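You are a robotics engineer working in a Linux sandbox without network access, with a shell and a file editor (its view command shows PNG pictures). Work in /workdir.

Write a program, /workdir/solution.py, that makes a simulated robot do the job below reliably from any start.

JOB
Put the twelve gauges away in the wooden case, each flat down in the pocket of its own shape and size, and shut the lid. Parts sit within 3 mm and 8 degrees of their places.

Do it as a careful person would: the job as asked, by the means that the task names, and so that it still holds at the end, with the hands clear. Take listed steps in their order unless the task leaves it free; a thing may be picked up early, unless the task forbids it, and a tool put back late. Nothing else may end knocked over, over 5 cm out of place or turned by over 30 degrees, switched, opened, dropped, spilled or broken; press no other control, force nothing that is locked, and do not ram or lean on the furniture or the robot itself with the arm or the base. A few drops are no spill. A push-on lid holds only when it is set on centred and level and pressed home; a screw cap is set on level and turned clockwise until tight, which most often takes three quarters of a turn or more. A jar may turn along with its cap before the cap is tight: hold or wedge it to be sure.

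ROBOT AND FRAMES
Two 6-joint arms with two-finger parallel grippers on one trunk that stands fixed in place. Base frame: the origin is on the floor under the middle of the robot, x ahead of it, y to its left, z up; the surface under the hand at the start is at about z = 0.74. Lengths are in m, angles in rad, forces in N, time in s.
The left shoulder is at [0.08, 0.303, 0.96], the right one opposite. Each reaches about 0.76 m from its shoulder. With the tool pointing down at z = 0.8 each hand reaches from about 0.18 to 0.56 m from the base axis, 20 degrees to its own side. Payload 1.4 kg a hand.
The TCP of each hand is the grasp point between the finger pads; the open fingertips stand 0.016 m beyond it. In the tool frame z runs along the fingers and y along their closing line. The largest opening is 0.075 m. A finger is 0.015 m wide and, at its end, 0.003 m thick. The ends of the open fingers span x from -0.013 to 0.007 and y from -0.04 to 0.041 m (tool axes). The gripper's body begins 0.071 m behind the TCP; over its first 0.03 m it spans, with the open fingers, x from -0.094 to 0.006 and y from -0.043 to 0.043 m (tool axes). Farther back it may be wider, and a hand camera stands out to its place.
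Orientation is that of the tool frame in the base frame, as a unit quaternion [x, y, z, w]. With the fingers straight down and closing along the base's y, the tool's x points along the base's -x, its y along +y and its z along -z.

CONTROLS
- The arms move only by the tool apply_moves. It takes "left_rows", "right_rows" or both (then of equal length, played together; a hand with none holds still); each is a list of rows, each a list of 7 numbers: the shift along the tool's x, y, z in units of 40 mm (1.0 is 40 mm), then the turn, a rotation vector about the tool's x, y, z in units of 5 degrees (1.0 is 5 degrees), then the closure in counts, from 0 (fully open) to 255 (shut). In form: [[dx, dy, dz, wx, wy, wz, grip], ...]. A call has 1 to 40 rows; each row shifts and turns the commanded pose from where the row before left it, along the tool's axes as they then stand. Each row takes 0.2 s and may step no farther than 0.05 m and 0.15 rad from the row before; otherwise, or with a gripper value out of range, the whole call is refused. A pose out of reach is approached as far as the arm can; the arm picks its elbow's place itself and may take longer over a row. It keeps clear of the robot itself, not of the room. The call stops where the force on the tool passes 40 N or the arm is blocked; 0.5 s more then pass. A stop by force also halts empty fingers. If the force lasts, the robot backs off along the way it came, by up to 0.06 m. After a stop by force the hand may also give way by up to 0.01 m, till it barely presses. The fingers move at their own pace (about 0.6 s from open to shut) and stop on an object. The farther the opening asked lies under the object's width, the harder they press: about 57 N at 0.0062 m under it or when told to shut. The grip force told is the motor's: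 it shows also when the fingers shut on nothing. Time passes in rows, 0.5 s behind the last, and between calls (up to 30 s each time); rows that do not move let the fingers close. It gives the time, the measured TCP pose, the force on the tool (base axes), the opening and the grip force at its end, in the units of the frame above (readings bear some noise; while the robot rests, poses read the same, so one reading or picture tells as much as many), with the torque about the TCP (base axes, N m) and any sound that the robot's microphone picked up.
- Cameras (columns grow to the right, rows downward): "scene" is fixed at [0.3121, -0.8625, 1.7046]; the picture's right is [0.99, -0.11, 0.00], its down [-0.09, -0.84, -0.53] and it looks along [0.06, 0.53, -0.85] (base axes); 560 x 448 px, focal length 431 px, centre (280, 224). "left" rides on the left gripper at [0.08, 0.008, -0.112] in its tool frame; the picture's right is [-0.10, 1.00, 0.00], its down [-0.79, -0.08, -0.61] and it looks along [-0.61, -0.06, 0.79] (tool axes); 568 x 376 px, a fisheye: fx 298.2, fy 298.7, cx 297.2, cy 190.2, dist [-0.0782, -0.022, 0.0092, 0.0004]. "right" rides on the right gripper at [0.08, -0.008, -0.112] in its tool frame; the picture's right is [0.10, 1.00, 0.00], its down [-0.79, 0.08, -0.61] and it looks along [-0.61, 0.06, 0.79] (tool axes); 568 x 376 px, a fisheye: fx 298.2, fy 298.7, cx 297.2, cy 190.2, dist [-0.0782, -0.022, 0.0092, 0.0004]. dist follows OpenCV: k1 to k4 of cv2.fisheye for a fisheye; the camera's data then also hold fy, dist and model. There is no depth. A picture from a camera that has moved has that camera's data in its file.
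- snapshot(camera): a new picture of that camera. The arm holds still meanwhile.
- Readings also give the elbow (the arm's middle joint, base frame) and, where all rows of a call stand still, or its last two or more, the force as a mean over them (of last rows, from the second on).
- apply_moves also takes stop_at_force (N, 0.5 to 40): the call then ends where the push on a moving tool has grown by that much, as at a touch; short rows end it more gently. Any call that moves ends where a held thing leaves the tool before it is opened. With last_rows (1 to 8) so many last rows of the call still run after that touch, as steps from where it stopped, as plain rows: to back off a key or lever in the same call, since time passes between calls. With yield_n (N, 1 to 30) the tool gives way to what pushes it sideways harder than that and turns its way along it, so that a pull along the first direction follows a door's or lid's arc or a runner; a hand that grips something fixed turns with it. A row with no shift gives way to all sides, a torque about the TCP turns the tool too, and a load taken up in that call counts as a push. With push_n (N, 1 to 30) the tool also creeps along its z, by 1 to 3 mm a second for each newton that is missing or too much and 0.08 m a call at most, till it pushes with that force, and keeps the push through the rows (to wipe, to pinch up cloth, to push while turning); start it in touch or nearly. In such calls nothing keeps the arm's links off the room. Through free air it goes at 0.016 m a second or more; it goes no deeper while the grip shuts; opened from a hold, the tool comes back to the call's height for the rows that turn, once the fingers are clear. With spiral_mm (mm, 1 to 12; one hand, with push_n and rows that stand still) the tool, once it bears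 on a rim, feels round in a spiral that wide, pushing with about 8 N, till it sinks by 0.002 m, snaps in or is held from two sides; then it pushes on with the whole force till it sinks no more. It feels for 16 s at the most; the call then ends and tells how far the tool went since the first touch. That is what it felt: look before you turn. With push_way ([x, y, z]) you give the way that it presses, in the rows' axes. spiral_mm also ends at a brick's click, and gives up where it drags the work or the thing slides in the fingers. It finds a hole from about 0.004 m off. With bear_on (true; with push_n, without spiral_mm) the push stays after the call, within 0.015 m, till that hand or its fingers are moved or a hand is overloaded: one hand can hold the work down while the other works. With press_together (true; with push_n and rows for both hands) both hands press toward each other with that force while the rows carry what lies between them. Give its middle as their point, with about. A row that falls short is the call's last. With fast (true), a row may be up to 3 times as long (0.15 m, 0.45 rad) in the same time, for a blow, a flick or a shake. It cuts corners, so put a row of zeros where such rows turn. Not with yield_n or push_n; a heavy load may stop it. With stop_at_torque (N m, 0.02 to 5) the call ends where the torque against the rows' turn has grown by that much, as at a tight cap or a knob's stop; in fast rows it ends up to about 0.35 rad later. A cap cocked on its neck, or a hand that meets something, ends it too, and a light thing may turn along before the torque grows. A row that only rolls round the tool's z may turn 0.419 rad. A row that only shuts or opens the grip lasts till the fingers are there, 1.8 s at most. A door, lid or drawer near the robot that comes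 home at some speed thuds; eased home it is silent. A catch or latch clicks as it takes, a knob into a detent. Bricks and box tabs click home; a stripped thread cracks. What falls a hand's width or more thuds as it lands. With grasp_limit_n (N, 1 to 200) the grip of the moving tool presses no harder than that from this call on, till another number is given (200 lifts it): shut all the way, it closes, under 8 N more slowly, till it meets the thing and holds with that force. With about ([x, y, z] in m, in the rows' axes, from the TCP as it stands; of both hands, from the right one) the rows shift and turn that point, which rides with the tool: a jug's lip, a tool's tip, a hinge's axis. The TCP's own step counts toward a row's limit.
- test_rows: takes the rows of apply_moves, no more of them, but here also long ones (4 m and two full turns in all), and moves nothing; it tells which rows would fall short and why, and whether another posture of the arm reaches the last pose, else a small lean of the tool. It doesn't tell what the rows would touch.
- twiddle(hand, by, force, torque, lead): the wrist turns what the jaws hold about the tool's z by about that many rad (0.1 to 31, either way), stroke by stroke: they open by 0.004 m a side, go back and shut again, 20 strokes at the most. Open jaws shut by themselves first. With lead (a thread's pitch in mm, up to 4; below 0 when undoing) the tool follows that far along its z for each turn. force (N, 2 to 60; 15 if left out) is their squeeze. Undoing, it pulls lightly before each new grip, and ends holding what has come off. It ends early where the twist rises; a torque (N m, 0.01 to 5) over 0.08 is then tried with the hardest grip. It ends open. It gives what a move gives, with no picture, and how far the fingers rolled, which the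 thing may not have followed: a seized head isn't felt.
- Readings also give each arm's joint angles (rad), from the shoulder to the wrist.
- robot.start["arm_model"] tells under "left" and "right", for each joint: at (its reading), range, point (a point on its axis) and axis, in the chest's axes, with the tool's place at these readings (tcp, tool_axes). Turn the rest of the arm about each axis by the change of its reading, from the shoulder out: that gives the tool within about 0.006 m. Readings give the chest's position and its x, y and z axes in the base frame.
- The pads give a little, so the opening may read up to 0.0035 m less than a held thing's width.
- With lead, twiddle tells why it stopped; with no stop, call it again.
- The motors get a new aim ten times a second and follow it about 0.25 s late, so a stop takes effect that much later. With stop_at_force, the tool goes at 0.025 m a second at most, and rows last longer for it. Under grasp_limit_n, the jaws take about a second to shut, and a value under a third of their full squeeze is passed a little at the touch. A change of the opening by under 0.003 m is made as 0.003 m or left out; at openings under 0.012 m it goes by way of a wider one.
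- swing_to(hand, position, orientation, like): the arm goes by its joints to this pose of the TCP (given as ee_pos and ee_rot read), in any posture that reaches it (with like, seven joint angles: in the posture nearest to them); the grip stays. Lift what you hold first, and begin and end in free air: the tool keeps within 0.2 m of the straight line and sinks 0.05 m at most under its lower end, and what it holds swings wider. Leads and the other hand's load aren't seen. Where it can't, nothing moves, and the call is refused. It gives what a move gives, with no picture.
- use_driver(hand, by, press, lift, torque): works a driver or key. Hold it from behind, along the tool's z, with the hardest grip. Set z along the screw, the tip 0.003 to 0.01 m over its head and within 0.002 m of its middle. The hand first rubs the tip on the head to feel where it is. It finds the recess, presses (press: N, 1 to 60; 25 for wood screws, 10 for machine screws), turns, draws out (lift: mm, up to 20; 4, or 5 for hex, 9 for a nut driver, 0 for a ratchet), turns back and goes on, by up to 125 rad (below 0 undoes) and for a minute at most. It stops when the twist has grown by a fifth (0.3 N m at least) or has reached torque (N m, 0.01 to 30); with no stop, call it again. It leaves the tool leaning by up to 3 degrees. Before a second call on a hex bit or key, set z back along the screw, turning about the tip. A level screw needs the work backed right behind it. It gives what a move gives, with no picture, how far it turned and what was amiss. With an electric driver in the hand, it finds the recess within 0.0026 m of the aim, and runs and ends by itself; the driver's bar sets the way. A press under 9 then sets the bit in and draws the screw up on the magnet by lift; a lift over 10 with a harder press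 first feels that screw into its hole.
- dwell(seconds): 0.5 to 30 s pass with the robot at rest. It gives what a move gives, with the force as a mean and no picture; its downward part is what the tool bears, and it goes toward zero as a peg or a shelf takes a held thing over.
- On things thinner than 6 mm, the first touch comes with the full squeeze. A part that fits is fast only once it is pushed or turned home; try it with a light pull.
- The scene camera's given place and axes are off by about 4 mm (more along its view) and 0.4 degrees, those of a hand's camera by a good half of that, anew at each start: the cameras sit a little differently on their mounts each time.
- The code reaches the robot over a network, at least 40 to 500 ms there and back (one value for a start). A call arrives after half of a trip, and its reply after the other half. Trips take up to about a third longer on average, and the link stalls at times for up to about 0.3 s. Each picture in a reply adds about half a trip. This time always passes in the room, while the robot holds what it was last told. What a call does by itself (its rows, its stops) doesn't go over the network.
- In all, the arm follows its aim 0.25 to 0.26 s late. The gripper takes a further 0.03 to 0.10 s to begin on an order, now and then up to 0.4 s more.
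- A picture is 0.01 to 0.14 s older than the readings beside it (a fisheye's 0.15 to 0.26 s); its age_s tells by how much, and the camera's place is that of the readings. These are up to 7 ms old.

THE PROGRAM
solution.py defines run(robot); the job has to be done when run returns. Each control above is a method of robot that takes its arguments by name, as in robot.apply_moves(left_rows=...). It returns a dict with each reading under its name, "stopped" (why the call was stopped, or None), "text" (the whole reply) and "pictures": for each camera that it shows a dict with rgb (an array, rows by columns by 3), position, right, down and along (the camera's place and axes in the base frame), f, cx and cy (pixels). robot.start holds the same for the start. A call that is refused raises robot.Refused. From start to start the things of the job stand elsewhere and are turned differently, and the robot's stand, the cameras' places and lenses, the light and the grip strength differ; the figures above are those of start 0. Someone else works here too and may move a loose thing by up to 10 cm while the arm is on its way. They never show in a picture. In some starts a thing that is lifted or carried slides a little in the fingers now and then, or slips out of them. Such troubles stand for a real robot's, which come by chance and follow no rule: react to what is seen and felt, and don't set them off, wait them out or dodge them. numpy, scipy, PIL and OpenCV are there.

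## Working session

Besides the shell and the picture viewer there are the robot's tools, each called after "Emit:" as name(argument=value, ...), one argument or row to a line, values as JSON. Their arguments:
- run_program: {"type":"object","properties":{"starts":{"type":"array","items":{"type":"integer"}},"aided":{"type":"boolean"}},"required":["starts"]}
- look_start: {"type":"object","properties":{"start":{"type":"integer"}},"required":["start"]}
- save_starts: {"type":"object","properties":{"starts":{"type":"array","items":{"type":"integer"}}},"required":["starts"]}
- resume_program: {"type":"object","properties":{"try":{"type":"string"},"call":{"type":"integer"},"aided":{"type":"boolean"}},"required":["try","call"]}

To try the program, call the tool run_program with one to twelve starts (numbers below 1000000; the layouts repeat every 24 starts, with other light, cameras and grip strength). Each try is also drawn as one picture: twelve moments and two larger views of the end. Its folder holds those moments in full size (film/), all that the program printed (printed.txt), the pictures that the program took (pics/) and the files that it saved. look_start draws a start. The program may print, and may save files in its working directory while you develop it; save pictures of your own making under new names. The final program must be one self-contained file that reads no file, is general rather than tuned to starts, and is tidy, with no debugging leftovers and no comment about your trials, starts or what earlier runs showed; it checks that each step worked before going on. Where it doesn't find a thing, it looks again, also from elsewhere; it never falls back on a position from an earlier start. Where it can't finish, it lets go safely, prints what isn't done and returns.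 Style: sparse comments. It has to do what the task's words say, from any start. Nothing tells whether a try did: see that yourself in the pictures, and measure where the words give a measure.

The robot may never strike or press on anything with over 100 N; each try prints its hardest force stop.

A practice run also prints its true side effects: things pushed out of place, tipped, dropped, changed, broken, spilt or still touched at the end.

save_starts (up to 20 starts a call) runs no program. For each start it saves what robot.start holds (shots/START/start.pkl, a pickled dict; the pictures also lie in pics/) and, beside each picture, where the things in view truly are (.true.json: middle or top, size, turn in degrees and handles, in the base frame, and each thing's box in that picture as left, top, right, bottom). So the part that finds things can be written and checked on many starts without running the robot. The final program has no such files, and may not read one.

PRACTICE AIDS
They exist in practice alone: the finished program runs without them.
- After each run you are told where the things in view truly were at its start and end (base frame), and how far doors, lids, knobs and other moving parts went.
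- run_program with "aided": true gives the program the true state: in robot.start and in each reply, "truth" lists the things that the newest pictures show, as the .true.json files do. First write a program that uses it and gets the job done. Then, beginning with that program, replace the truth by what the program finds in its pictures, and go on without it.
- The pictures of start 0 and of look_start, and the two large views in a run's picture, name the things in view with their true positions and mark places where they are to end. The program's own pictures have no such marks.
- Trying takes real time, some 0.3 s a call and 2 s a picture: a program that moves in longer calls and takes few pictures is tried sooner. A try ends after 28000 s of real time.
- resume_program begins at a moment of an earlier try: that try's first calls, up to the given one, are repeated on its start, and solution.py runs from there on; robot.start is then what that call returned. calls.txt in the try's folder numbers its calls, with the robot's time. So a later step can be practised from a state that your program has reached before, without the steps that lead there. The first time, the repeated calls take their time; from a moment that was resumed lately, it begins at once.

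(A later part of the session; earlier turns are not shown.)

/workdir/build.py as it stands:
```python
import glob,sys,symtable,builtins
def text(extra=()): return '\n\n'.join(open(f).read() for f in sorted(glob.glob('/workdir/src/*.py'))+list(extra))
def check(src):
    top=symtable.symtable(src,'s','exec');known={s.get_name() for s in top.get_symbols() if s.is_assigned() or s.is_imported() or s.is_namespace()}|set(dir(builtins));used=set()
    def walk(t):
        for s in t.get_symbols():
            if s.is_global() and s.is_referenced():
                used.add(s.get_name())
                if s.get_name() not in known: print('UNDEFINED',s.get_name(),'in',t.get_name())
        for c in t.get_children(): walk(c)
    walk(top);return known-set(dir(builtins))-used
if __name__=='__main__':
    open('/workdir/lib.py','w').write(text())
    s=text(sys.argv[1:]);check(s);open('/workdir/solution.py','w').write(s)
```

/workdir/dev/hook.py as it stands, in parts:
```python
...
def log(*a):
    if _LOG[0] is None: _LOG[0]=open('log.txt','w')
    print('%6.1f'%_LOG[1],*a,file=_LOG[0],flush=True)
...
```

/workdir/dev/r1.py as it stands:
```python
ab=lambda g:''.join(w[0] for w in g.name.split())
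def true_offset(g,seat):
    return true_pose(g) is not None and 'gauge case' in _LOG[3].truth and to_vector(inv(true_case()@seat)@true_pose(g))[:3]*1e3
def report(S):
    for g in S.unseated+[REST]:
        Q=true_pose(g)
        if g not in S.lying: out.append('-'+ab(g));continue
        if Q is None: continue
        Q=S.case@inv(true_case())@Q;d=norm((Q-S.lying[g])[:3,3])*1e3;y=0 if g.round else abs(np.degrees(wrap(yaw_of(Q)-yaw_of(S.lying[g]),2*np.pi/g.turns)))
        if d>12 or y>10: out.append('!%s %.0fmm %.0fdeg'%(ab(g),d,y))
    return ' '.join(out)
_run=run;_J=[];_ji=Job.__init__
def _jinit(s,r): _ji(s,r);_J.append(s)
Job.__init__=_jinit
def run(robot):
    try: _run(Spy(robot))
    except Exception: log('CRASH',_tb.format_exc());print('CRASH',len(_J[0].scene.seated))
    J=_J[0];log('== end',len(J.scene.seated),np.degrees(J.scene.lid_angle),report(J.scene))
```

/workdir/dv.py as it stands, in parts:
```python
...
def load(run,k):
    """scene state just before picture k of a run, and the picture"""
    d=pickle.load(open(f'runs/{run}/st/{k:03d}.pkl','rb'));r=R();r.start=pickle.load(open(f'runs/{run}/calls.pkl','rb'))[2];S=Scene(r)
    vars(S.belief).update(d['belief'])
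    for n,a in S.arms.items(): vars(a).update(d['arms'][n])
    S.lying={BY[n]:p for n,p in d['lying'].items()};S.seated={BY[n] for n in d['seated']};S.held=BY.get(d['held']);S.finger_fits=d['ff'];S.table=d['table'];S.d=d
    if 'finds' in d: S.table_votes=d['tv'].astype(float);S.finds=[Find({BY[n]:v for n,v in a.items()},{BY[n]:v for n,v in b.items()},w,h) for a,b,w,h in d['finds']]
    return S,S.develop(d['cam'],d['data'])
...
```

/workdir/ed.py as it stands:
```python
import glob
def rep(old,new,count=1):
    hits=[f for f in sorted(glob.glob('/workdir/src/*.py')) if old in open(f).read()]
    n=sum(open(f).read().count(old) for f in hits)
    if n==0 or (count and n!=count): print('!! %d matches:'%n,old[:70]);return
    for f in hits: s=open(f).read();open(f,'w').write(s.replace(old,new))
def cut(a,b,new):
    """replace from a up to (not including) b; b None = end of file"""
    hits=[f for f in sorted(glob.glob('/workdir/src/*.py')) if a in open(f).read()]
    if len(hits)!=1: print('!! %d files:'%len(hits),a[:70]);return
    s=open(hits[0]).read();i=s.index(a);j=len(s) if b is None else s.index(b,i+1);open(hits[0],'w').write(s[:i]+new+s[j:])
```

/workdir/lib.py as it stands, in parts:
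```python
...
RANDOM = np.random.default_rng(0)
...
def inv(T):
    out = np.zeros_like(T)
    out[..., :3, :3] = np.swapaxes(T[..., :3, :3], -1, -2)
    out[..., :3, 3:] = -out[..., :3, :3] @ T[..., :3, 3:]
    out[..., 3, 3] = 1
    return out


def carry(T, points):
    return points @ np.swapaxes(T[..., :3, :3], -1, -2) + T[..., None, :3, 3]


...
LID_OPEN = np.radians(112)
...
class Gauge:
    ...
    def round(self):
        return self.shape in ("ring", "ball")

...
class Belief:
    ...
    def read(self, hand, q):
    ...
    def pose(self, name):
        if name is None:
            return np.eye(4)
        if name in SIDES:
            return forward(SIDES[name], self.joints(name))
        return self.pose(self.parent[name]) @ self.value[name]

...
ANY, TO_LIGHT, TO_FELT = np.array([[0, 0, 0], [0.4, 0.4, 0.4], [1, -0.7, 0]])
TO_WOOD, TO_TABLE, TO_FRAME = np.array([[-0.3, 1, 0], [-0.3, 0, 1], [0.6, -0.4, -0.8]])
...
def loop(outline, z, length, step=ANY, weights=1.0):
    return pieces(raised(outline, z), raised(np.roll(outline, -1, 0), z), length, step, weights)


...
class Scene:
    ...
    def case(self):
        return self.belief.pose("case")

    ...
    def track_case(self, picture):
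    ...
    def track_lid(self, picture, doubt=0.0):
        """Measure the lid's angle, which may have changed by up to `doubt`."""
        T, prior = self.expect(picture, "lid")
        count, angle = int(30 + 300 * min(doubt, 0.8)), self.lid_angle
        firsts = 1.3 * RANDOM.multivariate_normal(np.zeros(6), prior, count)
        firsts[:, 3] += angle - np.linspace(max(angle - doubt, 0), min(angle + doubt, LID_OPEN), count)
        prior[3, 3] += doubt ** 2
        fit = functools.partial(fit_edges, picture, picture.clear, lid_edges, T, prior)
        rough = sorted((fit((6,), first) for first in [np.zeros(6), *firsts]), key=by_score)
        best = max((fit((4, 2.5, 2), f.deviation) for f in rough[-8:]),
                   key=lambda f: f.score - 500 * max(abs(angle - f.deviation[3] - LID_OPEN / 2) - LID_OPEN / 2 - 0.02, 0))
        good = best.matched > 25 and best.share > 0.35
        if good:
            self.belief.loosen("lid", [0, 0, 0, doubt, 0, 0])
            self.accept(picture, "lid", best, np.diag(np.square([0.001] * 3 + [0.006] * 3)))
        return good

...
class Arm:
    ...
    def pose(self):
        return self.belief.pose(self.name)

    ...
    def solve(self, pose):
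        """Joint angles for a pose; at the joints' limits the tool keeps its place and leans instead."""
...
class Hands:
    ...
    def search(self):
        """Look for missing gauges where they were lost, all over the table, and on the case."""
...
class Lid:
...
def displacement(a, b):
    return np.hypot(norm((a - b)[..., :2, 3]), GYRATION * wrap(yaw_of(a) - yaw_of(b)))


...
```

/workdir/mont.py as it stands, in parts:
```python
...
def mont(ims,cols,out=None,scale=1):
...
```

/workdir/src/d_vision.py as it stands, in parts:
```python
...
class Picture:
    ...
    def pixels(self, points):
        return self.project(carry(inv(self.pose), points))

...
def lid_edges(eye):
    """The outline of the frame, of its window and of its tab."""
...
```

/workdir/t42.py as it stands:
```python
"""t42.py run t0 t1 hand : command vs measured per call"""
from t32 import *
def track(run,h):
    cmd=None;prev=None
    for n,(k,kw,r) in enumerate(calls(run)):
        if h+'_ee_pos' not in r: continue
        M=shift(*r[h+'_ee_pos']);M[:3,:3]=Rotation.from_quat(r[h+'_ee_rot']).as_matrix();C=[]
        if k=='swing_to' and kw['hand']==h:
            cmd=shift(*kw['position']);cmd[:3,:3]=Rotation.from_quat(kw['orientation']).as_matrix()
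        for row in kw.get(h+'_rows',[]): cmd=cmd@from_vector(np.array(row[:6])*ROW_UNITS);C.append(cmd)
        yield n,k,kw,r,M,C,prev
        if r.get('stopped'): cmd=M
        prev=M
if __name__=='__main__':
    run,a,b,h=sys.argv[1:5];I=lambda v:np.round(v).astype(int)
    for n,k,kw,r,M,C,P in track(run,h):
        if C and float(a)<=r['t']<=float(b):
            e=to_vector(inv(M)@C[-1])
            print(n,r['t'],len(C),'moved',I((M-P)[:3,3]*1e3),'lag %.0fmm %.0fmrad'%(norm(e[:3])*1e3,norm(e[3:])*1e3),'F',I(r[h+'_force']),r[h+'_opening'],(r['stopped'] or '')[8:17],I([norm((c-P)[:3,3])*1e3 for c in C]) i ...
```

```bash
cd /workdir && tail -40 runs/017_start58/log.txt; cat t55.py; cat lv.py; cat dv.py
```

```text
 952.2      fit lid 105/157 [  0.5  -0.3   0.2 -90.5   0.    3.5]
 954.9     settle 0.5
 956.4     settle 0.2
 956.4    pic 96 left call 391
 956.4      fit lid 57/126 [ 0.5 -1.8  1.1  7.8 -1.3 -4.8]
 956.4 == lid left [4.7 0. ] 0.0 [  -0. -195.   58.]
 956.4     ends [23.3 50.1]
 961.8     settle 0.2
 961.8    pic 97 left call 394
 961.8      fit lid 74/132 [-0.2  4.6 -0.7 21.9 -1.6  1.6]
 969.1     settle 0.2
 969.1    pic 98 left call 397
 969.1      fit lid 60/120 [-1.5  0.8  0.3 -1.2  1.7 -3.1]
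 969.1   miss [0.  1.  0.3 0.8 4.8 0.2]
 976.4     settle 0.5
 976.4   short -0.4190804386124095 0.0
 983.9    pic 99 scene call 405
 983.9      fit lid 107/158 [  0.5  -0.2   0.1 -90.7   0.    3.6]
 986.6     settle 0.4
 986.6    pic 100 left call 407
 986.6      fit lid 55/127 [ 0.3 -1.9  1.3  8.4 -0.9 -4.3]
 986.6 == lid left [4.7 0. ] 0.0 [  -0. -195.   58.]
 986.6     ends [23.5 50.1]
 992.1     settle 0.3
 992.1    pic 101 left call 410
 992.1      fit lid 75/132 [-0.1  4.6 -0.7 21.5 -1.5  1. ]
 999.3     settle 0.3
 999.3    pic 102 left call 413
 999.3      fit lid 62/119 [-1.7  0.9 -0.1 -0.9  1.9 -2.4]
 999.3   miss [1.1 1.3 0.2 0.9 4.9 0. ]
1006.4     settle 0.2
1006.4   short -0.25992019436096897 0.0
1014.0    pic 103 scene call 421
1014.0      fit lid 105/158 [  0.5  -0.2   0.1 -90.7  -0.    3.4]
1016.7     settle 1.5
1018.2     settle 0.2
1018.2    pic 104 left call 424
1018.2      fit lid 57/127 [-0.1 -1.8  0.9  8.4 -0.6 -3.7]
1018.2     ends [24.3 59.8]
1023.6 == end 12 4.668612922110004 cpu 74 mem 156/2388 extra 0 !sr 13mm 1deg
"""lid stroke plans from the last state of runs"""
from dv import *
seen=set()
for f in sorted(glob.glob('runs/01[567]_*'))[::-1]:
    run=f[5:];L=int(run.split('start')[1])%24
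    if L in seen or len(sys.argv)>1 and str(L) not in sys.argv: continue
    seen.add(L);S,p=load(run,npics(run));lid=Lid(Hands(S));o=[]
    S.belief.value['lid']=lid_frame(LID_OPEN)
    def stroke(arm,width,angles,holds):
        o.append('%s%d>%d(%d,%d)'%(arm.name[0],*np.degrees(angles[[0,-1]]),*carry(holds[0],PINCH[None])[0,:2]*1e3));S.belief.value['lid']=lid_frame(angles[-1]*(angles[-1]>LID_FALLS))
    lid.stroke=stroke;lid.swing(0,.04);lid.swing(0,.04,True);o.append('|');lid.swing(LID_OPEN,.1);print(L,run,*o,flush=True)
"""lv.py run k.. : pictures with the believed lid (after case fit)"""
from dv import *
ims=[]
for a in sys.argv[1:]:
    if '_' in a: run=a;continue
    S,p=load(run,int(a));ok=S.track_case(p);im=p.rgb.clip(0,255).astype(np.uint8)[...,::-1].copy();cv2.putText(im,run+' '+a+' case %s'%ok,(4,14),0,.45,(0,255,255))
    P=S.belief.pose('lid')
    for q in p.pixels(carry(P,lid_edges((inv(P)@p.pose)[:3,3])[:,:3])): cv2.circle(im,np.round(q).astype(int),1,(0,255,0),-1)
    ims.append(im)
mont(ims,min(3,len(ims)),'v/m.png')
import os;os.environ['OPENBLAS_NUM_THREADS']='1'
from lib import *;from mont import mont
import pickle,glob,sys,time
cv2.setNumThreads(1);np.set_printoptions(linewidth=200,suppress=True,precision=1)
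BY={g.name:g for g in GAUGES}
try: BY[REST.name]=REST
except NameError: pass
class R: pass
def load(run,k):
    """scene state just before picture k of a run, and the picture"""
    d=pickle.load(open(f'runs/{run}/st/{k:03d}.pkl','rb'));r=R();r.start=pickle.load(open(f'runs/{run}/calls.pkl','rb'))[2];S=Scene(r)
    vars(S.belief).update(d['belief'])
    for n,a in S.arms.items(): vars(a).update(d['arms'][n])
    S.lying={BY[n]:p for n,p in d['lying'].items()};S.seated={BY[n] for n in d['seated']};S.held=BY.get(d['held']);S.finger_fits=d['ff'];S.table=d['table'];S.d=d
    if 'finds' in d: S.table_votes=d['tv'].astype(float);S.finds=[Find({BY[n]:v for n,v in a.items()},{BY[n]:v for n,v in b.items()},w,h) for a,b,w,h in d['finds']]
    return S,S.develop(d['cam'],d['data'])
def tpose(d,g):
    t=d['truth'].get(g.name);return t and flat(*t['centre'][:2],t['centre'][2]-g.height/2,np.radians(t['yaw'])*(not g.round))
def crop(p,P,g,half=70,z=4,draw=True,gamma=.6):
    c=p.pixels((P@up(g.height/2))[None,:3,3])[0];M=np.array([[z,0,z*(half-c[0])],[0,z,z*(half-c[1])]])
    im=cv2.warpAffine((255*(p.rgb.clip(0,255)/255)**gamma).astype(np.uint8),M,(int(2*half*z),)*2,flags=cv2.INTER_CUBIC)[...,::-1].copy()
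    if draw:
        for q in p.pixels(carry(P,gauge_edges(g,(inv(P)@p.pose)[:3,3])[:,:3])): cv2.circle(im,np.round(M@[*q,1]).astype(int),1,(0,255,0),-1)
    return im
def npics(run): return len(glob.glob(f'runs/{run}/st/*.pkl'))
if __name__=='__main__':
    ims=[]
    for a in sys.argv[1:]:
        if '_' in a: run=a;continue
        S,p=load(run,int(a));im=p.rgb.clip(0,255).astype(np.uint8)[...,::-1].copy();cv2.putText(im,run+' '+a,(4,14),0,.45,(0,255,255));ims.append(im)
    mont(ims,min(3,len(ims)),'v/m.png')
```

```bash
cd /workdir && grep -n "def lid_edges" -B3 -A28 src/*.py | cut -d: -f2- | cut -c1-170; grep -n "def fit_edges" -A75 src/d_vision.py | cut -c1-150; grep -n "LID_\|def lid_frame" -A0 src/a_geometry.py; grep -n "== lid" -A22 runs/017_start58/log.txt | head -90
```

```text
src/d_vision.py-211-    return np.vstack([raised(gauge.outline, 0), raised(gauge.outline, gauge.height)])
src/d_vision.py-212-
src/d_vision.py-213-
214:def lid_edges(eye):
src/d_vision.py-215-    """The outline of the frame, of its window and of its tab."""
src/d_vision.py-216-    parts = [prism_edges(rectangle(0.05, 0.017) - [0, 0.2205], 0.011, 0.017, eye, 0.01)]

src/d_vision.py-218-        outline = rectangle(*size) - [0, 0.107]
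2] - outline), 1) < 0

src/d_vision.py-221-            edges = loop(outline, z, 0.012, sense * np.sign(eye[2] - z) * TO_FRAME, 1.0 * (wall_seen != face_seen))
, :3] + (eye - edges[:, :3]) * (0.04 - 2 * z) / (eye[2] - z)
src/d_vision.py-223-            parts.append(edges[(sense < 0) | (inset(outline, other_face) > 0)])
src/d_vision.py-224-    return np.vstack(parts)
src/d_vision.py-225-
src/d_vision.py-226-

src/d_vision.py-228-    outline = raised(rectangle(0.321, 0.201) - [0, 0.107], 0.02)
src/d_vision.py-229-    rails = pieces(outline, np.roll(outline, -1, 0), 0.055)
, 3:6]) * 1.2 + [0.0045, 0.0045, 0.02]
, :3], halves)] + [corners(*TAB_BOX)]
src/d_vision.py-232-
src/d_vision.py-233-
src/d_vision.py-234-# ---------------------------------------------------------------- fitting
src/d_vision.py-235-

src/d_vision.py-237-    """Pixels, normals and half spans of pieces, and how each moves along its normal with the pose."""
, :3]
, None]))
3] - pixels[3]) / 1e-5
, 3:6])
, ::-1] * [-1, 1]
290:def fit_edges(picture, mask, model, T, prior, reaches, deviation=np.zeros(6)):
291-    """Move a model, expected at T in the camera with covariance `prior`, onto the picture's edges."""
292-    stiffness = np.linalg.inv(prior + 1e-12 * np.eye(6))
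293-    for reach in reaches:
294-        now = T @ from_vector(deviation)
295-        edges = model(inv(now)[:3, 3])
296-        if not len(edges):
297-            return Fit(deviation, np.zeros((6, 6)), np.zeros(6), 0.0, 0.0)
298-        pixels, normals, spans, J = edge_frames(picture, now, edges)
299-        found, clarity, visible = find_steps(picture, mask, edges, pixels, normals, spans, reach)
300-        step = np.zeros(6)
301-        for tolerance in reach * np.array([0.8, 0.5, 0.35, 0.3, 0.3]):
302-            weights = 2 * clarity * edges[:, 9] / (1 + ((found - J @ step) / tolerance) ** 2) ** 2
303-            information = J.T @ (J * weights[:, None])
304-            step = np.linalg.solve(information + stiffness, J.T @ (weights * found) - stiffness @ deviation)
305-        deviation = to_vector(from_vector(deviation) @ from_vector(step))
306-    misses = found - J @ step
307-    root = np.linalg.cholesky(information + 1e-3 * np.eye(6)).T
308-    evidence = root @ deviation + np.linalg.solve(root.T, J.T @ (weights * misses))
309-    return Fit(deviation, root, evidence, np.sum(edges[:, 9] * (clarity > 0.1) * (np.abs(misses) < 1.0)),
310-               np.sum(edges[:, 9] * visible))
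311-
312-
313-def felt_votes(picture, mask):
314-    """+1 on the red insert, below zero on what cannot be it, 0 where the view is blocked."""
315-    smooth = cv2.GaussianBlur(picture.rgb, (0, 0), 1)
316-    felt = cv2.morphologyEx(is_felt(smooth).astype(np.uint8), cv2.MORPH_OPEN, disc(1))
317-    felt = cv2.morphologyEx(felt, cv2.MORPH_CLOSE, disc(7)) > 0
318-    return (np.where(felt, 1, np.where(is_table(smooth), -1, -0.4)) * mask).astype(np.float32)
319-
320-
321-def fit_felt(picture, votes, T, prior, deviation):
322-    """Rough pose of the case from the border of the red region."""
323-    stiffness = np.linalg.inv(prior + 1e-12 * np.eye(6))
324-    for reach in (60, 40, 25, 14):
325-        pixels, normals, _, J = edge_frames(picture, T @ from_vector(deviation), FELT_EDGES)
326-        offsets = np.arange(-reach, reach + 1)
327-        profile = sample(votes, pixels[:, None] + offsets[:, None] * normals[:, None])
328-        best, rows = np.clip(np.argmax(np.cumsum(profile, 1), 1), 4, 2 * reach - 4), np.arange(len(J))
329-        sure = (profile[rows, best - 2] > 0.5) & (profile[rows, best + 2] < -0.2) & (profile[rows, best + 4] < -0.2)
330-        step = np.zeros(6)
331-        for tolerance in reach * np.array([1, 0.5, 0.25, 0.15]):
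332-            weights = 0.1 * sure / (1 + ((offsets[best] - J @ step) / tolerance) ** 2) ** 2
333-            step = np.linalg.solve(J.T @ (J * weights[:, None]) + stiffness,
334-                                   J.T @ (weights * offsets[best]) - stiffness @ deviation)
335-        deviation = to_vector(from_vector(deviation) @ from_vector(step))
336-    return deviation
337-
338-
339-CELL = 0.005
340-FLOOR = np.stack(np.meshgrid(np.arange(0.0, 1.1, CELL), np.arange(-1.0, 1.0, CELL), indexing="ij"), -1)
341-
342-
343-def seen_from_above(picture, image, height):
344-    return sample(image, picture.pixels(np.dstack([FLOOR, np.full(FLOOR.shape[:2], height)])))
345-
346-
347-def guess_case(votes):
348-    """Pose of the case, but for a half turn, from votes on the plane of its rim."""
349-    best = -np.inf, None
350-    cells = np.stack(np.meshgrid(*[np.arange(-40, 41) * CELL] * 2, indexing="ij"), -1)
351-    for yaw in np.radians(np.arange(0, 180, 4)):
352-        inside = np.all(np.abs(cells @ rot(2, yaw)[:2, :2]) < FELT[2], -1).astype(np.float32)
353-        score = cv2.filter2D(votes, -1, inside, borderType=cv2.BORDER_CONSTANT)
354-        if score.max() > best[0]:
355-            best = score.max(), flat(*FLOOR.reshape(-1, 2)[score.argmax()], RIM, yaw)
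356-    return best[1]
123:LID_BOX = (-0.165, -0.212, 0.0), (0.165, -0.002, 0.040)
--
125:LID_OPEN = np.radians(112)
--
128:def lid_frame(angle):
420: 797.5 == lid left [111.9   0. ] 0.05 [   0.  -229.    16.5]
421- 797.5     ends [16.8 30.6]
422- 815.6     settle 0.9
423- 817.0     settle 0.3
424- 817.0    pic 81 left call 325
425- 817.0      fit lid 87/106 [  1.    0.5  -0.5 -19.9   1.4  -0.6]
426- 824.1     settle 0.4
427- 824.1    pic 82 left call 328
428- 824.1      fit lid 77/105 [ 0.3 -0.1  0.2  4.1  0.7  0.5]
429- 824.1   miss [-2.2  2.7 -2.1  3.1 -6.2 -6.4]
430- 847.1     settle 0.1
431- 847.1   short -1.4871216891153314 0.0495
432- 855.5    pic 83 scene call 338
433- 855.5      fit lid 112/188 [ -9.7  -8.1   0.1 -83.1   0.    1.3]
434- 858.2     settle 0.9
435- 859.6     settle 0.2
436- 859.6    pic 84 left call 341
437: 859.6 == lid left [4.7 0. ] 0.0 [  -0. -195.   58.]
438- 859.6     ends [13.9 50.1]
439- 869.4     settle 0.2
440- 869.4    pic 85 left call 344
441- 869.4      fit lid 68/130 [-3.5  4.8  0.2 23.8  3.4  2.1]
442- 876.6     settle 0.2
443- 876.6    pic 86 left call 347
444- 876.6      fit lid 65/119 [-2.1  0.4  0.2  0.4  3.5 -6.2]
445- 876.6   miss [ 1.3  1.4  0.2 -0.   6.4  2. ]
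446- 883.6     settle 0.0
447- 883.6   short -0.3854427985599268 0.0
448- 891.1    pic 87 scene call 355
449- 891.1      fit lid 104/158 [  0.4  -1.9   0.1 -90.4   0.    0.7]
450- 893.7     settle 0.4
451- 893.7    pic 88 left call 357
452- 893.7      fit lid 56/126 [ 0.9 -0.7  1.7 10.7 -2.8 -4.9]
453: 893.7 == lid left [4.7 0. ] 0.0 [  -0. -195.   58.]
454- 893.7     ends [24.5 50.1]
455- 898.9     settle 0.1
456- 898.9    pic 89 left call 360
457- 898.9      fit lid 66/130 [-1.   4.2 -0.6 19.8  0.2  3.8]
458- 906.3     settle 0.2
459- 906.3    pic 90 left call 363
460- 906.3      fit lid 66/121 [-1.6  0.8  0.1 -0.7  2.  -3.5]
461- 906.3   miss [ 0.2  0.7  0.1  2.9  3.7 -1.7]
462- 913.4     settle 0.1
463- 913.4   short -0.2808325229784169 0.0
464- 921.0    pic 91 scene call 371
465- 921.0      fit lid 105/158 [  0.5  -0.5   0.1 -90.    0.1   2.9]
466- 923.6     settle 0.6
467- 925.0     settle 0.2
468- 925.0    pic 92 left call 374
469- 925.0      fit lid 58/127 [ 0.4 -1.2  1.1  7.6 -1.7 -4.4]
470: 925.0 == lid left [4.7 0. ] 0.0 [  -0. -195.   58.]
471- 925.0     ends [24.  50.1]
472- 930.3     settle 0.2
473- 930.3    pic 93 left call 377
474- 930.3      fit lid 71/132 [-0.1  4.2 -0.8 21.6 -1.3  2. ]
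475- 937.4     settle 0.1
476- 937.4    pic 94 left call 380
477- 937.4      fit lid 60/120 [-1.6  1.   0.1 -0.8  1.4 -2.7]
478- 937.4   miss [ 0.1  0.8 -0.5  1.   5.3 -1.9]
479- 944.5     settle 0.5
480- 944.5   short -0.3750212626542554 0.0
481- 952.2    pic 95 scene call 388
482- 952.2      fit lid 105/157 [  0.5  -0.3   0.2 -90.5   0.    3.5]
483- 954.9     settle 0.5
484- 956.4     settle 0.2
485- 956.4    pic 96 left call 391
486- 956.4      fit lid 57/126 [ 0.5 -1.8  1.1  7.8 -1.3 -4.8]
487: 956.4 == lid left [4.7 0. ] 0.0 [  -0. -195.   58.]
488- 956.4     ends [23.3 50.1]
489- 961.8     settle 0.2
490- 961.8    pic 97 left call 394
491- 961.8      fit lid 74/132 [-0.2  4.6 -0.7 21.9 -1.6  1.6]
492- 969.1     settle 0.2
493- 969.1    pic 98 left call 397
494- 969.1      fit lid 60/120 [-1.5  0.8  0.3 -1.2  1.7 -3.1]
495- 969.1   miss [0.  1.  0.3 0.8 4.8 0.2]
496- 976.4     settle 0.5
497- 976.4   short -0.4190804386124095 0.0
498- 983.9    pic 99 scene call 405
499- 983.9      fit lid 107/158 [  0.5  -0.2   0.1 -90.7   0.    3.6]
500- 986.6     settle 0.4
501- 986.6    pic 100 left call 407
502- 986.6      fit lid 55/127 [ 0.3 -1.9  1.3  8.4 -0.9 -4.3]
503: 986.6 == lid left [4.7 0. ] 0.0 [  -0. -195.   58.]
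504- 986.6     ends [23.5 50.1]
505- 992.1     settle 0.3
506- 992.1    pic 101 left call 410
507- 992.1      fit lid 75/132 [-0.1  4.6 -0.7 21.5 -1.5  1. ]
508- 999.3     settle 0.3
509- 999.3    pic 102 left call 413
```

```bash
cd /workdir && sed -n 212,290p src/d_vision.py; cat > t56.py <<'E'
"""t56.py run k.. : zoomed lid fit"""
from dv import *
ims=[]
for a in sys.argv[1:]:
    if '_' in a: run=a;continue
    S,p=load(run,int(a));ok=S.track_case(p)
    c=p.pixels(S.case[None,:3,3])[0];z=3 if S.d['cam']=='scene' else 1.1;half=300/z;M=np.array([[z,0,z*(half-c[0])],[0,z,z*(half*.8-c[1])]])
    im=cv2.warpAffine(p.rgb.clip(0,255).astype(np.uint8),M,(600,480),flags=cv2.INTER_CUBIC)[...,::-1].copy()
    ims.append(im.copy())
    for col in ((0,255,0),(255,0,255)):
        P=S.belief.pose('lid');i2=im.copy()
        for q in p.pixels(carry(P,lid_edges((inv(P)@p.pose)[:3,3])[:,:3])): cv2.circle(i2,np.round(M@[*q,1]).astype(int),1,col,-1)
        cv2.putText(i2,'%s %s case %s %.1f'%(run,a,ok,np.degrees(S.lid_angle)),(4,14),0,.45,(0,255,255));ims.append(i2)
        S.track_lid(p,.1)
mont(ims,3,'v/m.png')
E
python3 t56.py 017_start58 83 84
```

```text
def lid_edges(eye):
    """The outline of the frame, of its window and of its tab."""
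    parts = [prism_edges(rectangle(0.05, 0.017) - [0, 0.2205], 0.011, 0.017, eye, 0.01)]
    for size, sense in (((0.33, 0.21), -1), ((0.313, 0.193), 1)):
        outline = rectangle(*size) - [0, 0.107]
        wall_seen = sense * np.sum(normals_of(outline) * (eye[:2] - outline), 1) < 0
        for z, face_seen in ((0.0, eye[2] < 0), (0.04, eye[2] > 0.04)):
            edges = loop(outline, z, 0.012, sense * np.sign(eye[2] - z) * TO_FRAME, 1.0 * (wall_seen != face_seen))
            other_face = edges[:, :3] + (eye - edges[:, :3]) * (0.04 - 2 * z) / (eye[2] - z)
            parts.append(edges[(sense < 0) | (inset(outline, other_face) > 0)])
    return np.vstack(parts)


def lid_hulls():
    outline = raised(rectangle(0.321, 0.201) - [0, 0.107], 0.02)
    rails = pieces(outline, np.roll(outline, -1, 0), 0.055)
    halves = np.abs(rails[:, 3:6]) * 1.2 + [0.0045, 0.0045, 0.02]
    return [corners(at - half, at + half) for at, half in zip(rails[:, :3], halves)] + [corners(*TAB_BOX)]


# ---------------------------------------------------------------- fitting

def edge_frames(picture, T, edges):
    """Pixels, normals and half spans of pieces, and how each moves along its normal with the pose."""
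    points = edges[:, :3]
    pixels = picture.project(carry(T, points + 1e-5 * np.eye(4, 3)[:, None]))
    slopes = (pixels[:3] - pixels[3]) / 1e-5
    spans = np.einsum("kni,nk->ni", slopes, edges[:, 3:6])
    normals = unit(spans)[:, ::-1] * [-1, 1]
    pull = np.einsum("kni,ni->nk", slopes, normals)
    return pixels[3], normals, spans, np.c_[pull, np.cross(points, pull)]


def find_steps(picture, mask, edges, pixels, normals, spans, reach):
    """For each piece: how far off the best colour step lies, how clear it is, and whether it could be seen."""
    offsets = np.arange(-reach - 2, reach + 2.01, 0.5)
    across = pixels[:, None] + offsets[:, None] * normals[:, None]
    spots = across[:, :, None] + np.linspace(-1, 1, 7)[:, None] * spans[:, None, None]
    colour = sample(picture.rgb, spots).mean(2)
    free = sample(mask, spots[:, 4:-4, ::3]).min(2) > 0
    change = colour[:, 4:] - colour[:, :-4]
    rise = np.where(edges[:, 6:9].any(1)[:, None], np.einsum("nkc,nc->nk", change, edges[:, 6:9]),
                    0.6 * norm(2 * change - change.mean(2, keepdims=True)))
    peak = rise[:, 2:-2]
    strength = peak / (3 + 0.05 * colour[:, 4:-4].max(2)) * ((peak >= rise[:, 1:-3]) & (peak > rise[:, 3:-1]) & free)
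    best = np.argmax(np.minimum(strength, 3 + 0.1 * strength) * (strength > 0.8)
                     * np.exp(-(offsets[4:-4] / reach) ** 2), 1)
    rows = np.arange(len(edges))
    before, at, after = (rise[rows, best + k] for k in (1, 2, 3))
    clarity = np.clip((strength[rows, best] - 0.8) / 1.5, 0, 1)
    found = offsets[best + 4] + 0.25 * (before - after) / np.minimum(before - 2 * at + after, -1e-6)
    visible = free[:, free.shape[1] // 2]
    return found * (clarity > 0), clarity * visible, visible


@dataclass
class Fit:
    deviation: np.ndarray
    root: np.ndarray
    evidence: np.ndarray
    matched: float
    visible: float

    @property
    def share(self):
        return self.matched / max(self.visible, 1e-9)

    @property
    def score(self):
        return self.matched - 0.35 * self.visible


def by_score(candidate):
    return candidate.score


def fit_edges(picture, mask, model, T, prior, reaches, deviation=np.zeros(6)):
```

View /workdir/v/m.png

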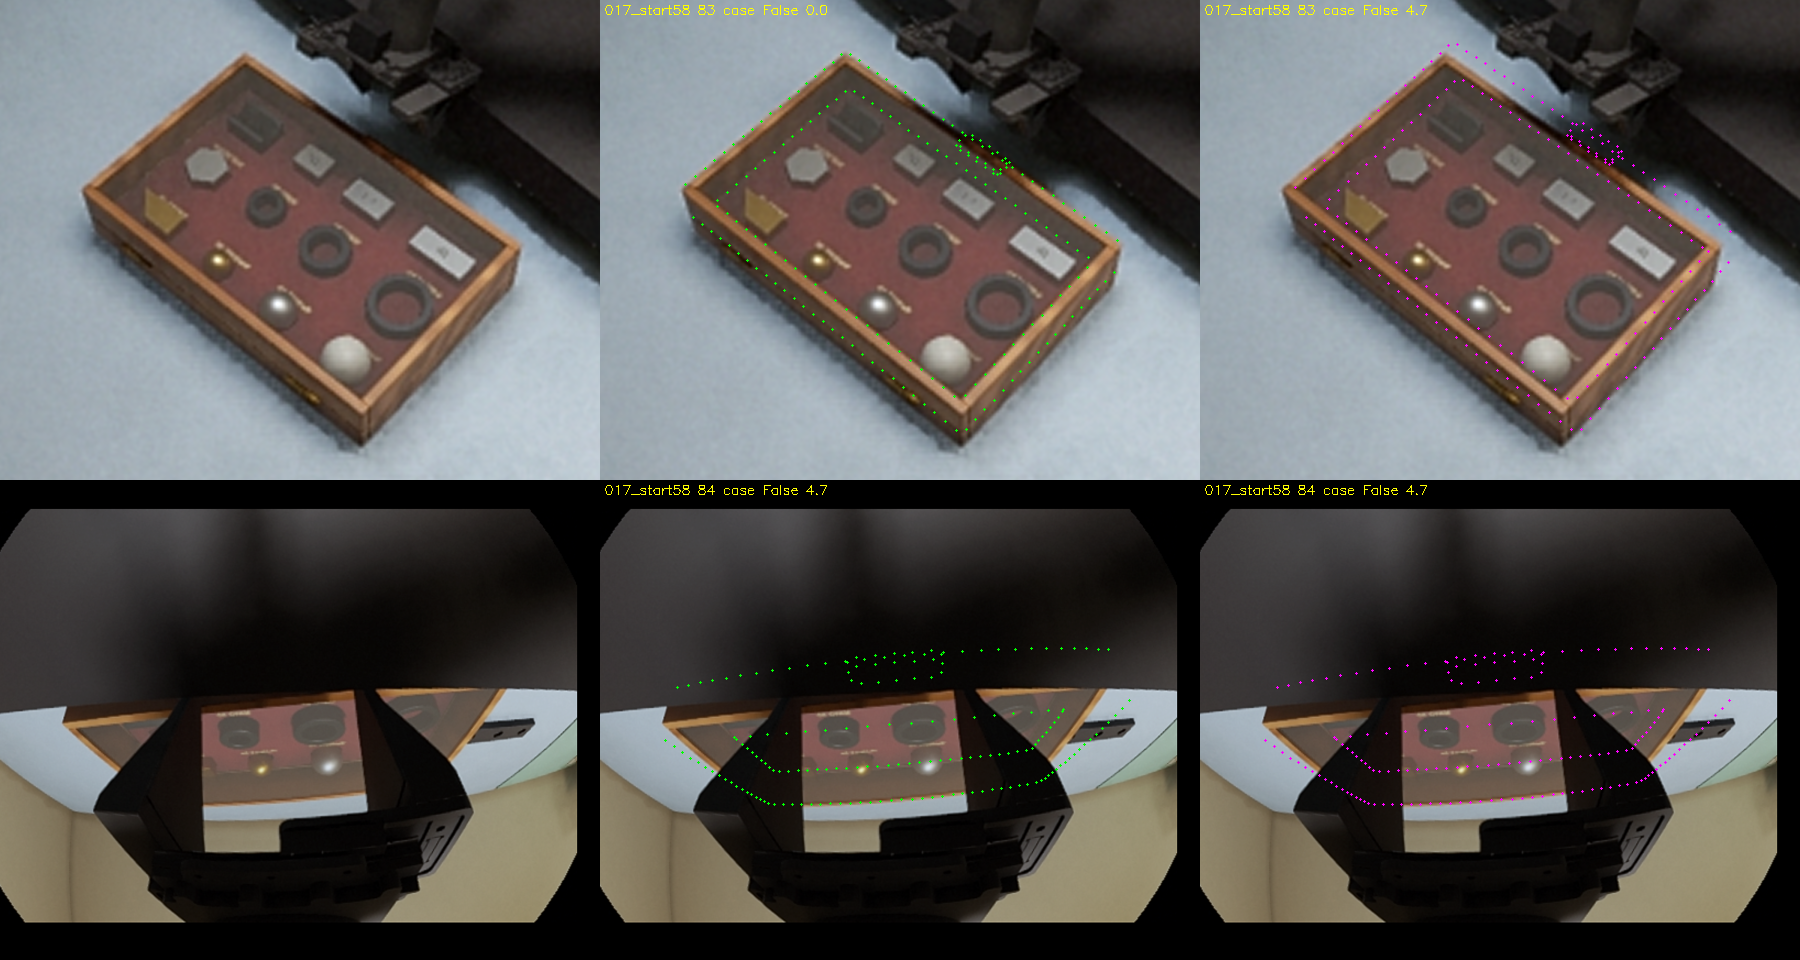

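```bash
cd /workdir && cat t54.py; grep -n "def loop" -A14 src/d_vision.py; grep -n "TO_FRAME" src/*.py | head -3; grep -n "def prism_edges" -A16 src/d_vision.py; grep -c "fit lid" runs/01[4567]_*/log.txt | tr '\n' ' '
```

```text
from t42 import *
run,a,b,h=sys.argv[1:5];I=lambda v:np.round(v).astype(int)
for n,k,kw,r,M,C,P in track(run,h):
    if float(a)<=r['t']<=float(b):
        t=[t for t in r.get('truth') or [] if 'lid' in t['name']]
        print(n,r['t'],k,len(C),I(M[:3,3]*1e3),M[:3,2].round(2).tolist(),C and I((C[-1]-M)[:3,3]*1e3),'F',I(r[h+'_force']),r[h+'_opening'],t and {k:v for k,v in t[0].items() if k in('centre',)})
print(t)
119:def loop(outline, z, length, step=ANY, weights=1.0):
120-    return pieces(raised(outline, z), raised(np.roll(outline, -1, 0), z), length, step, weights)
121-
122-
123-def widened(outline, by):
124-    after = normals_of(outline)
125-    before = np.roll(after, 1, 0)
126-    return outline + by * (before + after) / (1 + np.sum(before * after, 1))[:, None]
127-
128-
129-def open_hand_edges(side):
130-    inner = [[-36.8, 38.6, -24], [-28.6, 38.6, -10], [-11.3, 38.6, 14]]
131-    outer = [[6, 41.1, 12], [6, 45.15, -11], [6, 52.15, -28], [6, 58.9, -44]]
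132-    rack, heel = [[6, 11.5, -63.8], [6, 25.5, -63.8]], [[0, 66, -60], [-20, 66, -60]]
133-    body = [[-1, 1, -70.7], [-1, 21, -70.7]]
src/d_vision.py:103:TO_WOOD, TO_TABLE, TO_FRAME = np.array([[-0.3, 1, 0], [-0.3, 0, 1], [0.6, -0.4, -0.8]])
src/d_vision.py:221:            edges = loop(outline, z, 0.012, sense * np.sign(eye[2] - z) * TO_FRAME, 1.0 * (wall_seen != face_seen))
168:def prism_edges(outline, low, high, eye, length, smooth=False):
169-    """Outline pieces count in full, those between two visible faces by half."""
170-    squareness = np.sum(normals_of(outline) * (eye[:2] - outline), 1) / norm(eye)
171-    facing, plain = squareness > 0, squareness > 0.12
172-    parts = [loop(outline, z, length, ANY, np.where(facing, 0.5 * plain, 1) if seen else 1.0 * facing)
173-             for z, seen in ((high, eye[2] > high), (low, eye[2] < low))]
174-    upright = (facing != np.roll(facing, 1)) + (0 if smooth else 0.5) * (plain & np.roll(plain, 1))
175-    return np.vstack(parts + [pieces(raised(outline, low), raised(outline, high), length, ANY, upright)])
176-
177-
178-def gauge_edges(gauge, eye):
179-    if gauge.shape == "ball":
180-        sight = eye - [0, 0, gauge.radius]
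181-        near = gauge.radius / norm(sight)
182-        across = unit(np.cross(sight, [0.01, 0.02, 1]))
183-        axes = np.array([across, np.cross(unit(sight), across), unit(sight)])
184-        rim = gauge.radius * (raised(polygon(1.003 * np.sqrt(1 - near ** 2), 32), near) @ axes + [0, 0, 1])
runs/014_start0/log.txt:6 runs/014_start12/log.txt:4 runs/014_start2/log.txt:13 runs/014_start20/log.txt:17 runs/014_start3/log.txt:7 runs/014_start7/log.txt:6 runs/015_start0/log.txt:10 runs/015_start14/log.txt:21 runs/015_start19/log.txt:8 runs/015_start2/log.txt:25 runs/015_start21/log.txt:13 runs/015_start22/log.txt:21 runs/015_start3/log.txt:23 runs/015_start5/log.txt:9 runs/016_start1/log.txt:10 runs/016_start11/log.txt:12 runs/016_start15/log.txt:6 runs/016_start17/log.txt:27 runs/016_start23/log.txt:13 runs/016_start4/log.txt:27 runs/016_start43/log.txt:7 runs/016_start45/log.txt:11 runs/016_start6/log.txt:16 runs/016_start9/log.txt:5 runs/017_start51/log.txt:15 runs/017_start55/log.txt:6 runs/017_start56/log.txt:14 runs/017_start58/log.txt:24 runs/017_start59/log.txt:15 runs/017_start60/log.txt:6 runs/017_start61/log.txt:17 runs/017_start64/log.txt:13 runs/017_start66/log.txt:7 runs/017_start67/log.txt:18 runs/017_start68/log.txt:16 runs/017_start69/log.txt:10 
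```

```bash
cd /workdir && python3 - <<'E'
from dv import *
for k in (81,83):
    S,p=load('017_start58',k)
    for n,t in S.d['truth'].items():
        if 'lid' in n or 'case' in n: print(t)
E
```

```text
{'name': 'gauge case', 'centre': [0.338, 0.145, 0.756], 'size': [0.33, 0.21, 0.032], 'yaw': -85.0, 'tilt': 0, 'foot_top_z': [0.74, 0.772]}
{'name': 'gauge case lid', 'centre': [0.508, 0.161, 0.863], 'handles': [[0.54, 0.164, 0.972]], 'moves': 'turns', 'axis': [-0.1, 1.0, 0.0], 'pivot': [0.444, 0.155, 0.772], 'now': 112.0, 'shut_open': [0.0, 112.0]}
{'name': 'gauge case', 'centre': [0.338, 0.145, 0.756], 'size': [0.33, 0.21, 0.032], 'yaw': -85.0, 'tilt': 0, 'foot_top_z': [0.74, 0.772]}
{'name': 'gauge case lid', 'centre': [0.337, 0.145, 0.798], 'handles': [[0.224, 0.134, 0.787]], 'moves': 'turns', 'axis': [-0.1, 1.0, 0.0], 'pivot': [0.444, 0.155, 0.772], 'now': -0.0, 'shut_open': [0.0, 112.0]}
```

```bash
cd /workdir && cat > t57.py <<'E'
"""lid measurement test: all pictures of Lid.measure (scene picture after a stroke and the following hand picture) and first looks"""
from dv import *
import re,lib
from multiprocessing import Pool
cases=[]
for f in sorted(glob.glob('runs/01[567]_*')):
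    L=open(f+'/log.txt').read().split('\n');state=0
    for l in L:
        if '== lid' in l: state=1
        elif '==' in l: state=0
        m=re.search(r'pic (\d+) (\w+)',l)
        if m and state:
            k=int(m[1])
            if m[2]=='scene': cases.append((f[5:],k,'scene'));state=0
            elif state==1: cases.append((f[5:],k,'first'));state=2
def one(c):
    run,k,kind=c
    if run=='017_start58' and k>83: return None
    S,p=load(run,k);lib.RANDOM.bit_generator.state=np.random.default_rng(k).bit_generator.state
    true=S.d['truth']['gauge case lid']['now'];a0=np.degrees(S.lid_angle);ok=S.track_case(p);c0=S.case
    doubt=(.1 if kind=='scene' else .03) if abs(a0-true)<5 else 2.
    if len(sys.argv)>1: doubt=2.
    g=S.track_lid(p,doubt)
    return run,k,kind,ok,g,true,a0,np.degrees(S.lid_angle),displacement(c0,S.case)*1e3
if __name__=='__main__':
    R=[r for r in Pool(2).map(one,cases) if r]
    for r in R:
        if not r[4] or abs(r[7]-r[5])>1.5 or r[8]>5: print(*r[:5],'true %.1f prior %.1f post %.1f case moved %.1f'%r[5:])
    for kind in('scene','first'):
        e=np.array([abs(r[7]-r[5]) for r in R if r[2]==kind]);print(kind,len(e),'median %.2f p90 %.2f max %.1f'%(np.median(e),np.percentile(e,90),e.max()),'unseen',sum(not r[4] for r in R if r[2]==kind))
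E
time python3 t57.py
```

```text
015_start0 26 first True False true -0.0 prior -0.3 post -0.3 case moved 0.0
015_start0 146 scene False True true -0.0 prior 0.0 post 5.8 case moved 7.8
015_start2 17 scene True True true -0.0 prior 0.0 post 1.7 case moved 0.0
015_start2 176 scene True True true 44.9 prior 45.6 post 43.4 case moved 0.0
015_start2 180 scene False True true -0.0 prior 0.0 post 1.6 case moved 1.2
015_start21 11 first True False true 112.0 prior 111.8 post 111.8 case moved 0.0
015_start21 21 first True False true 45.2 prior 45.4 post 45.4 case moved 0.0
015_start3 17 first False True true 112.0 prior 113.8 post 113.8 case moved 0.0
015_start3 38 first True False true -0.0 prior -0.8 post -0.8 case moved 0.0
015_start3 42 scene True False true -0.0 prior 0.0 post 0.0 case moved 0.0
015_start3 46 first True False true -0.0 prior 0.0 post 0.0 case moved 0.0
015_start3 173 first False True true 112.0 prior 114.3 post 114.0 case moved 0.0
015_start3 181 scene False True true -0.0 prior 0.0 post -2.6 case moved 5.8
015_start5 188 scene False True true -0.0 prior 0.0 post 2.7 case moved 6.3
016_start11 8 scene True False true -0.0 prior 0.0 post 0.0 case moved 0.0
016_start11 111 scene False True true -0.0 prior 0.0 post 5.8 case moved 8.7
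016_start15 133 scene False True true -0.0 prior 0.0 post 5.0 case moved 13.7
016_start17 132 scene False True true -0.0 prior 0.0 post -1.5 case moved 2.3
016_start23 110 scene False True true -0.0 prior 0.0 post -1.6 case moved 4.9
016_start4 155 scene False True true -0.0 prior 0.0 post -0.3 case moved 5.7
016_start43 6 first False True true 112.0 prior 111.9 post 112.1 case moved 5.6
016_start43 14 first True False true 46.8 prior 46.8 post 46.8 case moved 0.0
016_start45 13 first True False true 46.3 prior 46.5 post 46.5 case moved 0.0
016_start45 192 scene False True true -0.0 prior 0.0 post 1.6 case moved 1.9
017_start51 19 scene True False true -0.0 prior 0.0 post 0.0 case moved 0.0
017_start51 39 first True False true -0.0 prior 0.1 post 0.1 case moved 0.0
017_start55 93 scene False True true -0.0 prior 0.0 post -0.9 case moved 8.5
017_start56 9 scene True True true -0.0 prior 0.0 post 10.9 case moved 0.1
017_start56 131 scene False True true -0.0 prior 0.0 post -0.2 case moved 8.5
017_start58 83 scene False True true -0.0 prior 0.0 post 4.7 case moved 11.6
017_start59 7 scene True False true -0.0 prior 0.0 post 0.0 case moved 0.0
017_start59 106 scene False True true -0.0 prior 0.0 post -1.5 case moved 4.3
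017_start60 92 scene False True true -0.0 prior 0.0 post 8.9 case moved 7.2
017_start61 13 first False True true 112.0 prior 112.0 post 109.1 case moved 0.4
017_start61 119 scene False True true -0.0 prior 0.0 post 3.5 case moved 10.1
017_start64 15 scene True False true -0.0 prior 0.0 post -0.0 case moved 0.0
017_start64 111 scene False True true -0.0 prior 0.0 post 4.2 case moved 12.1
017_start66 110 scene False True true -0.0 prior 0.0 post 4.9 case moved 10.6
017_start67 133 scene False True true -0.0 prior 0.0 post 2.6 case moved 4.0
017_start68 8 scene True False true -0.0 prior 0.0 post -0.0 case moved 0.0
017_start68 111 scene False True true -0.0 prior 0.0 post -2.0 case moved 5.7
017_start69 6 first True False true 112.0 prior 111.9 post 111.8 case moved 0.0
017_start69 15 first True False true 45.8 prior 45.5 post 45.5 case moved 0.0
scene 95 median 0.37 p90 2.67 max 10.9 unseen 6
first 100 median 0.28 p90 0.88 max 2.9 unseen 10
real	0m52.308s
user	1m37.875s
sys	0m1.277s
```

```bash
cd /workdir && cp -r src src_ctx8a && python3 - <<'E'
from ed import *
rep('''            edges = loop(outline, z, 0.012, sense * np.sign(eye[2] - z) * TO_FRAME, 1.0 * (wall_seen != face_seen))
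''','''            parts.append(loop(outline, z, 0.012, ANY, 0.7 * (wall_seen & face_seen)))
            edges = loop(outline, z, 0.012, sense * np.sign(eye[2] - z) * TO_FRAME, 1.0 * (wall_seen != face_seen))
''')
E
python3 build.py dev/hook.py dev/r1.py; python3 t57.py | cut -c1-100
```

```text
015_start0 26 first True False true -0.0 prior -0.3 post -0.3 case moved 0.0
015_start21 11 first True False true 112.0 prior 111.8 post 111.8 case moved 0.0
015_start21 21 first True False true 45.2 prior 45.4 post 45.4 case moved 0.0
015_start3 17 first False True true 112.0 prior 113.8 post 113.7 case moved 0.0
015_start3 173 first False True true 112.0 prior 114.3 post 113.9 case moved 0.0
015_start5 188 scene False True true -0.0 prior 0.0 post 2.7 case moved 6.0
016_start11 111 scene False True true -0.0 prior 0.0 post -0.5 case moved 7.9
016_start15 133 scene False True true -0.0 prior 0.0 post 11.2 case moved 13.7
016_start4 155 scene False True true -0.0 prior 0.0 post 4.8 case moved 15.3
016_start43 6 first False True true 112.0 prior 111.9 post 112.1 case moved 5.2
016_start43 14 first True False true 46.8 prior 46.8 post 46.8 case moved 0.0
016_start45 13 first True False true 46.3 prior 46.5 post 46.5 case moved 0.0
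017_start56 131 scene False True true -0.0 prior 0.0 post -0.2 case moved 8.5
017_start58 83 scene False True true -0.0 prior 0.0 post 5.3 case moved 12.0
017_start61 119 scene False True true -0.0 prior 0.0 post 3.7 case moved 9.9
017_start64 111 scene False True true -0.0 prior 0.0 post 5.6 case moved 12.7
017_start66 110 scene False True true -0.0 prior 0.0 post -0.3 case moved 8.2
017_start67 130 first False True true 46.1 prior 46.3 post 43.8 case moved 0.1
017_start67 133 scene False True true -0.0 prior 0.0 post 2.5 case moved 4.4
017_start69 6 first True False true 112.0 prior 111.9 post 111.8 case moved 0.0
017_start69 15 first True False true 45.8 prior 45.5 post 45.5 case moved 0.0
scene 95 median 0.24 p90 1.32 max 11.2 unseen 0
first 100 median 0.27 p90 0.73 max 2.3 unseen 7
```

```bash
cd /workdir && python3 - <<'E'
from ed import *
rep('''        rough = sorted((fit((6,), first) for first in [np.zeros(6), *firsts]), key=by_score)
        best = max((fit((4, 2.5, 2), f.deviation) for f in rough[-8:]),
                   key=lambda f: f.score - 500 * max(abs(angle - f.deviation[3] - LID_OPEN / 2) - LID_OPEN / 2 - 0.02, 0))
''','''
        def merit(found):
            overswing = max(abs(angle - found.deviation[3] - LID_OPEN / 2) - LID_OPEN / 2 - 0.02, 0)
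            surprise = found.deviation @ np.linalg.solve(prior + 1e-12 * np.eye(6), found.deviation)
            return found.score - 500 * overswing - 2 * surprise

        rough = sorted((fit((6,), first) for first in firsts), key=merit)
        best = max((fit((4, 2.5, 2), first) for first in [np.zeros(6)] + [f.deviation for f in rough[-8:]]), key=merit)
''')
E
python3 build.py dev/hook.py dev/r1.py; python3 t57.py | cut -c1-100; python3 t57.py wide | cut -c1-100
```

```text
015_start0 26 first True False true -0.0 prior -0.3 post -0.3 case moved 0.0
015_start21 11 first True False true 112.0 prior 111.8 post 111.8 case moved 0.0
015_start21 21 first True False true 45.2 prior 45.4 post 45.4 case moved 0.0
015_start3 17 first False True true 112.0 prior 113.8 post 113.7 case moved 0.0
016_start15 133 scene False True true -0.0 prior 0.0 post 11.5 case moved 5.6
016_start43 14 first True False true 46.8 prior 46.8 post 46.8 case moved 0.0
016_start45 13 first True False true 46.3 prior 46.5 post 46.5 case moved 0.0
017_start56 131 scene False True true -0.0 prior 0.0 post -0.1 case moved 8.2
017_start58 83 scene False True true -0.0 prior 0.0 post -0.6 case moved 7.7
017_start66 110 scene False True true -0.0 prior 0.0 post -0.3 case moved 8.2
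017_start67 133 scene False True true -0.0 prior 0.0 post 2.5 case moved 4.4
017_start69 6 first True False true 112.0 prior 111.9 post 111.8 case moved 0.0
017_start69 15 first True False true 45.8 prior 45.5 post 45.5 case moved 0.0
scene 95 median 0.23 p90 0.64 max 11.5 unseen 0
first 100 median 0.28 p90 0.72 max 1.7 unseen 7
015_start0 26 first True False true -0.0 prior -0.3 post -0.3 case moved 0.0
015_start19 16 first True False true 47.3 prior 47.0 post 47.0 case moved 0.0
015_start21 11 first True False true 112.0 prior 111.8 post 111.8 case moved 0.0
015_start21 21 first True False true 45.2 prior 45.4 post 45.4 case moved 0.0
015_start3 17 first False True true 112.0 prior 113.8 post 113.7 case moved 0.0
015_start3 173 first False True true 112.0 prior 114.3 post 113.8 case moved 0.0
015_start5 186 first True True true 44.7 prior 45.2 post 23.5 case moved 0.0
015_start5 188 scene False True true -0.0 prior 0.0 post 2.7 case moved 6.0
016_start1 6 first False False true 112.0 prior 112.0 post 112.0 case moved 0.0
016_start15 133 scene False True true -0.0 prior 0.0 post 11.7 case moved 5.7
016_start23 7 first False False true 112.0 prior 113.0 post 113.0 case moved 0.0
016_start4 155 scene False True true -0.0 prior 0.0 post 4.8 case moved 8.1
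016_start43 14 first True False true 46.8 prior 46.8 post 46.8 case moved 0.0
016_start45 13 first True False true 46.3 prior 46.5 post 46.5 case moved 0.0
017_start56 7 first False True true 112.0 prior 111.7 post 113.6 case moved 1.5
017_start66 110 scene False True true -0.0 prior 0.0 post 33.2 case moved 11.5
017_start67 133 scene False True true -0.0 prior 0.0 post 2.6 case moved 4.5
017_start68 6 first False False true 112.0 prior 112.1 post 112.1 case moved 0.0
017_start69 6 first True False true 112.0 prior 111.9 post 111.8 case moved 0.0
017_start69 15 first True False true 45.8 prior 45.5 post 45.5 case moved 0.0
scene 95 median 0.23 p90 0.79 max 33.2 unseen 0
first 100 median 0.28 p90 0.88 max 21.2 unseen 11
```

```bash
cd /workdir && python3 t56.py 016_start15 133 017_start66 110 017_start56 131
```

```text
(no output)
```

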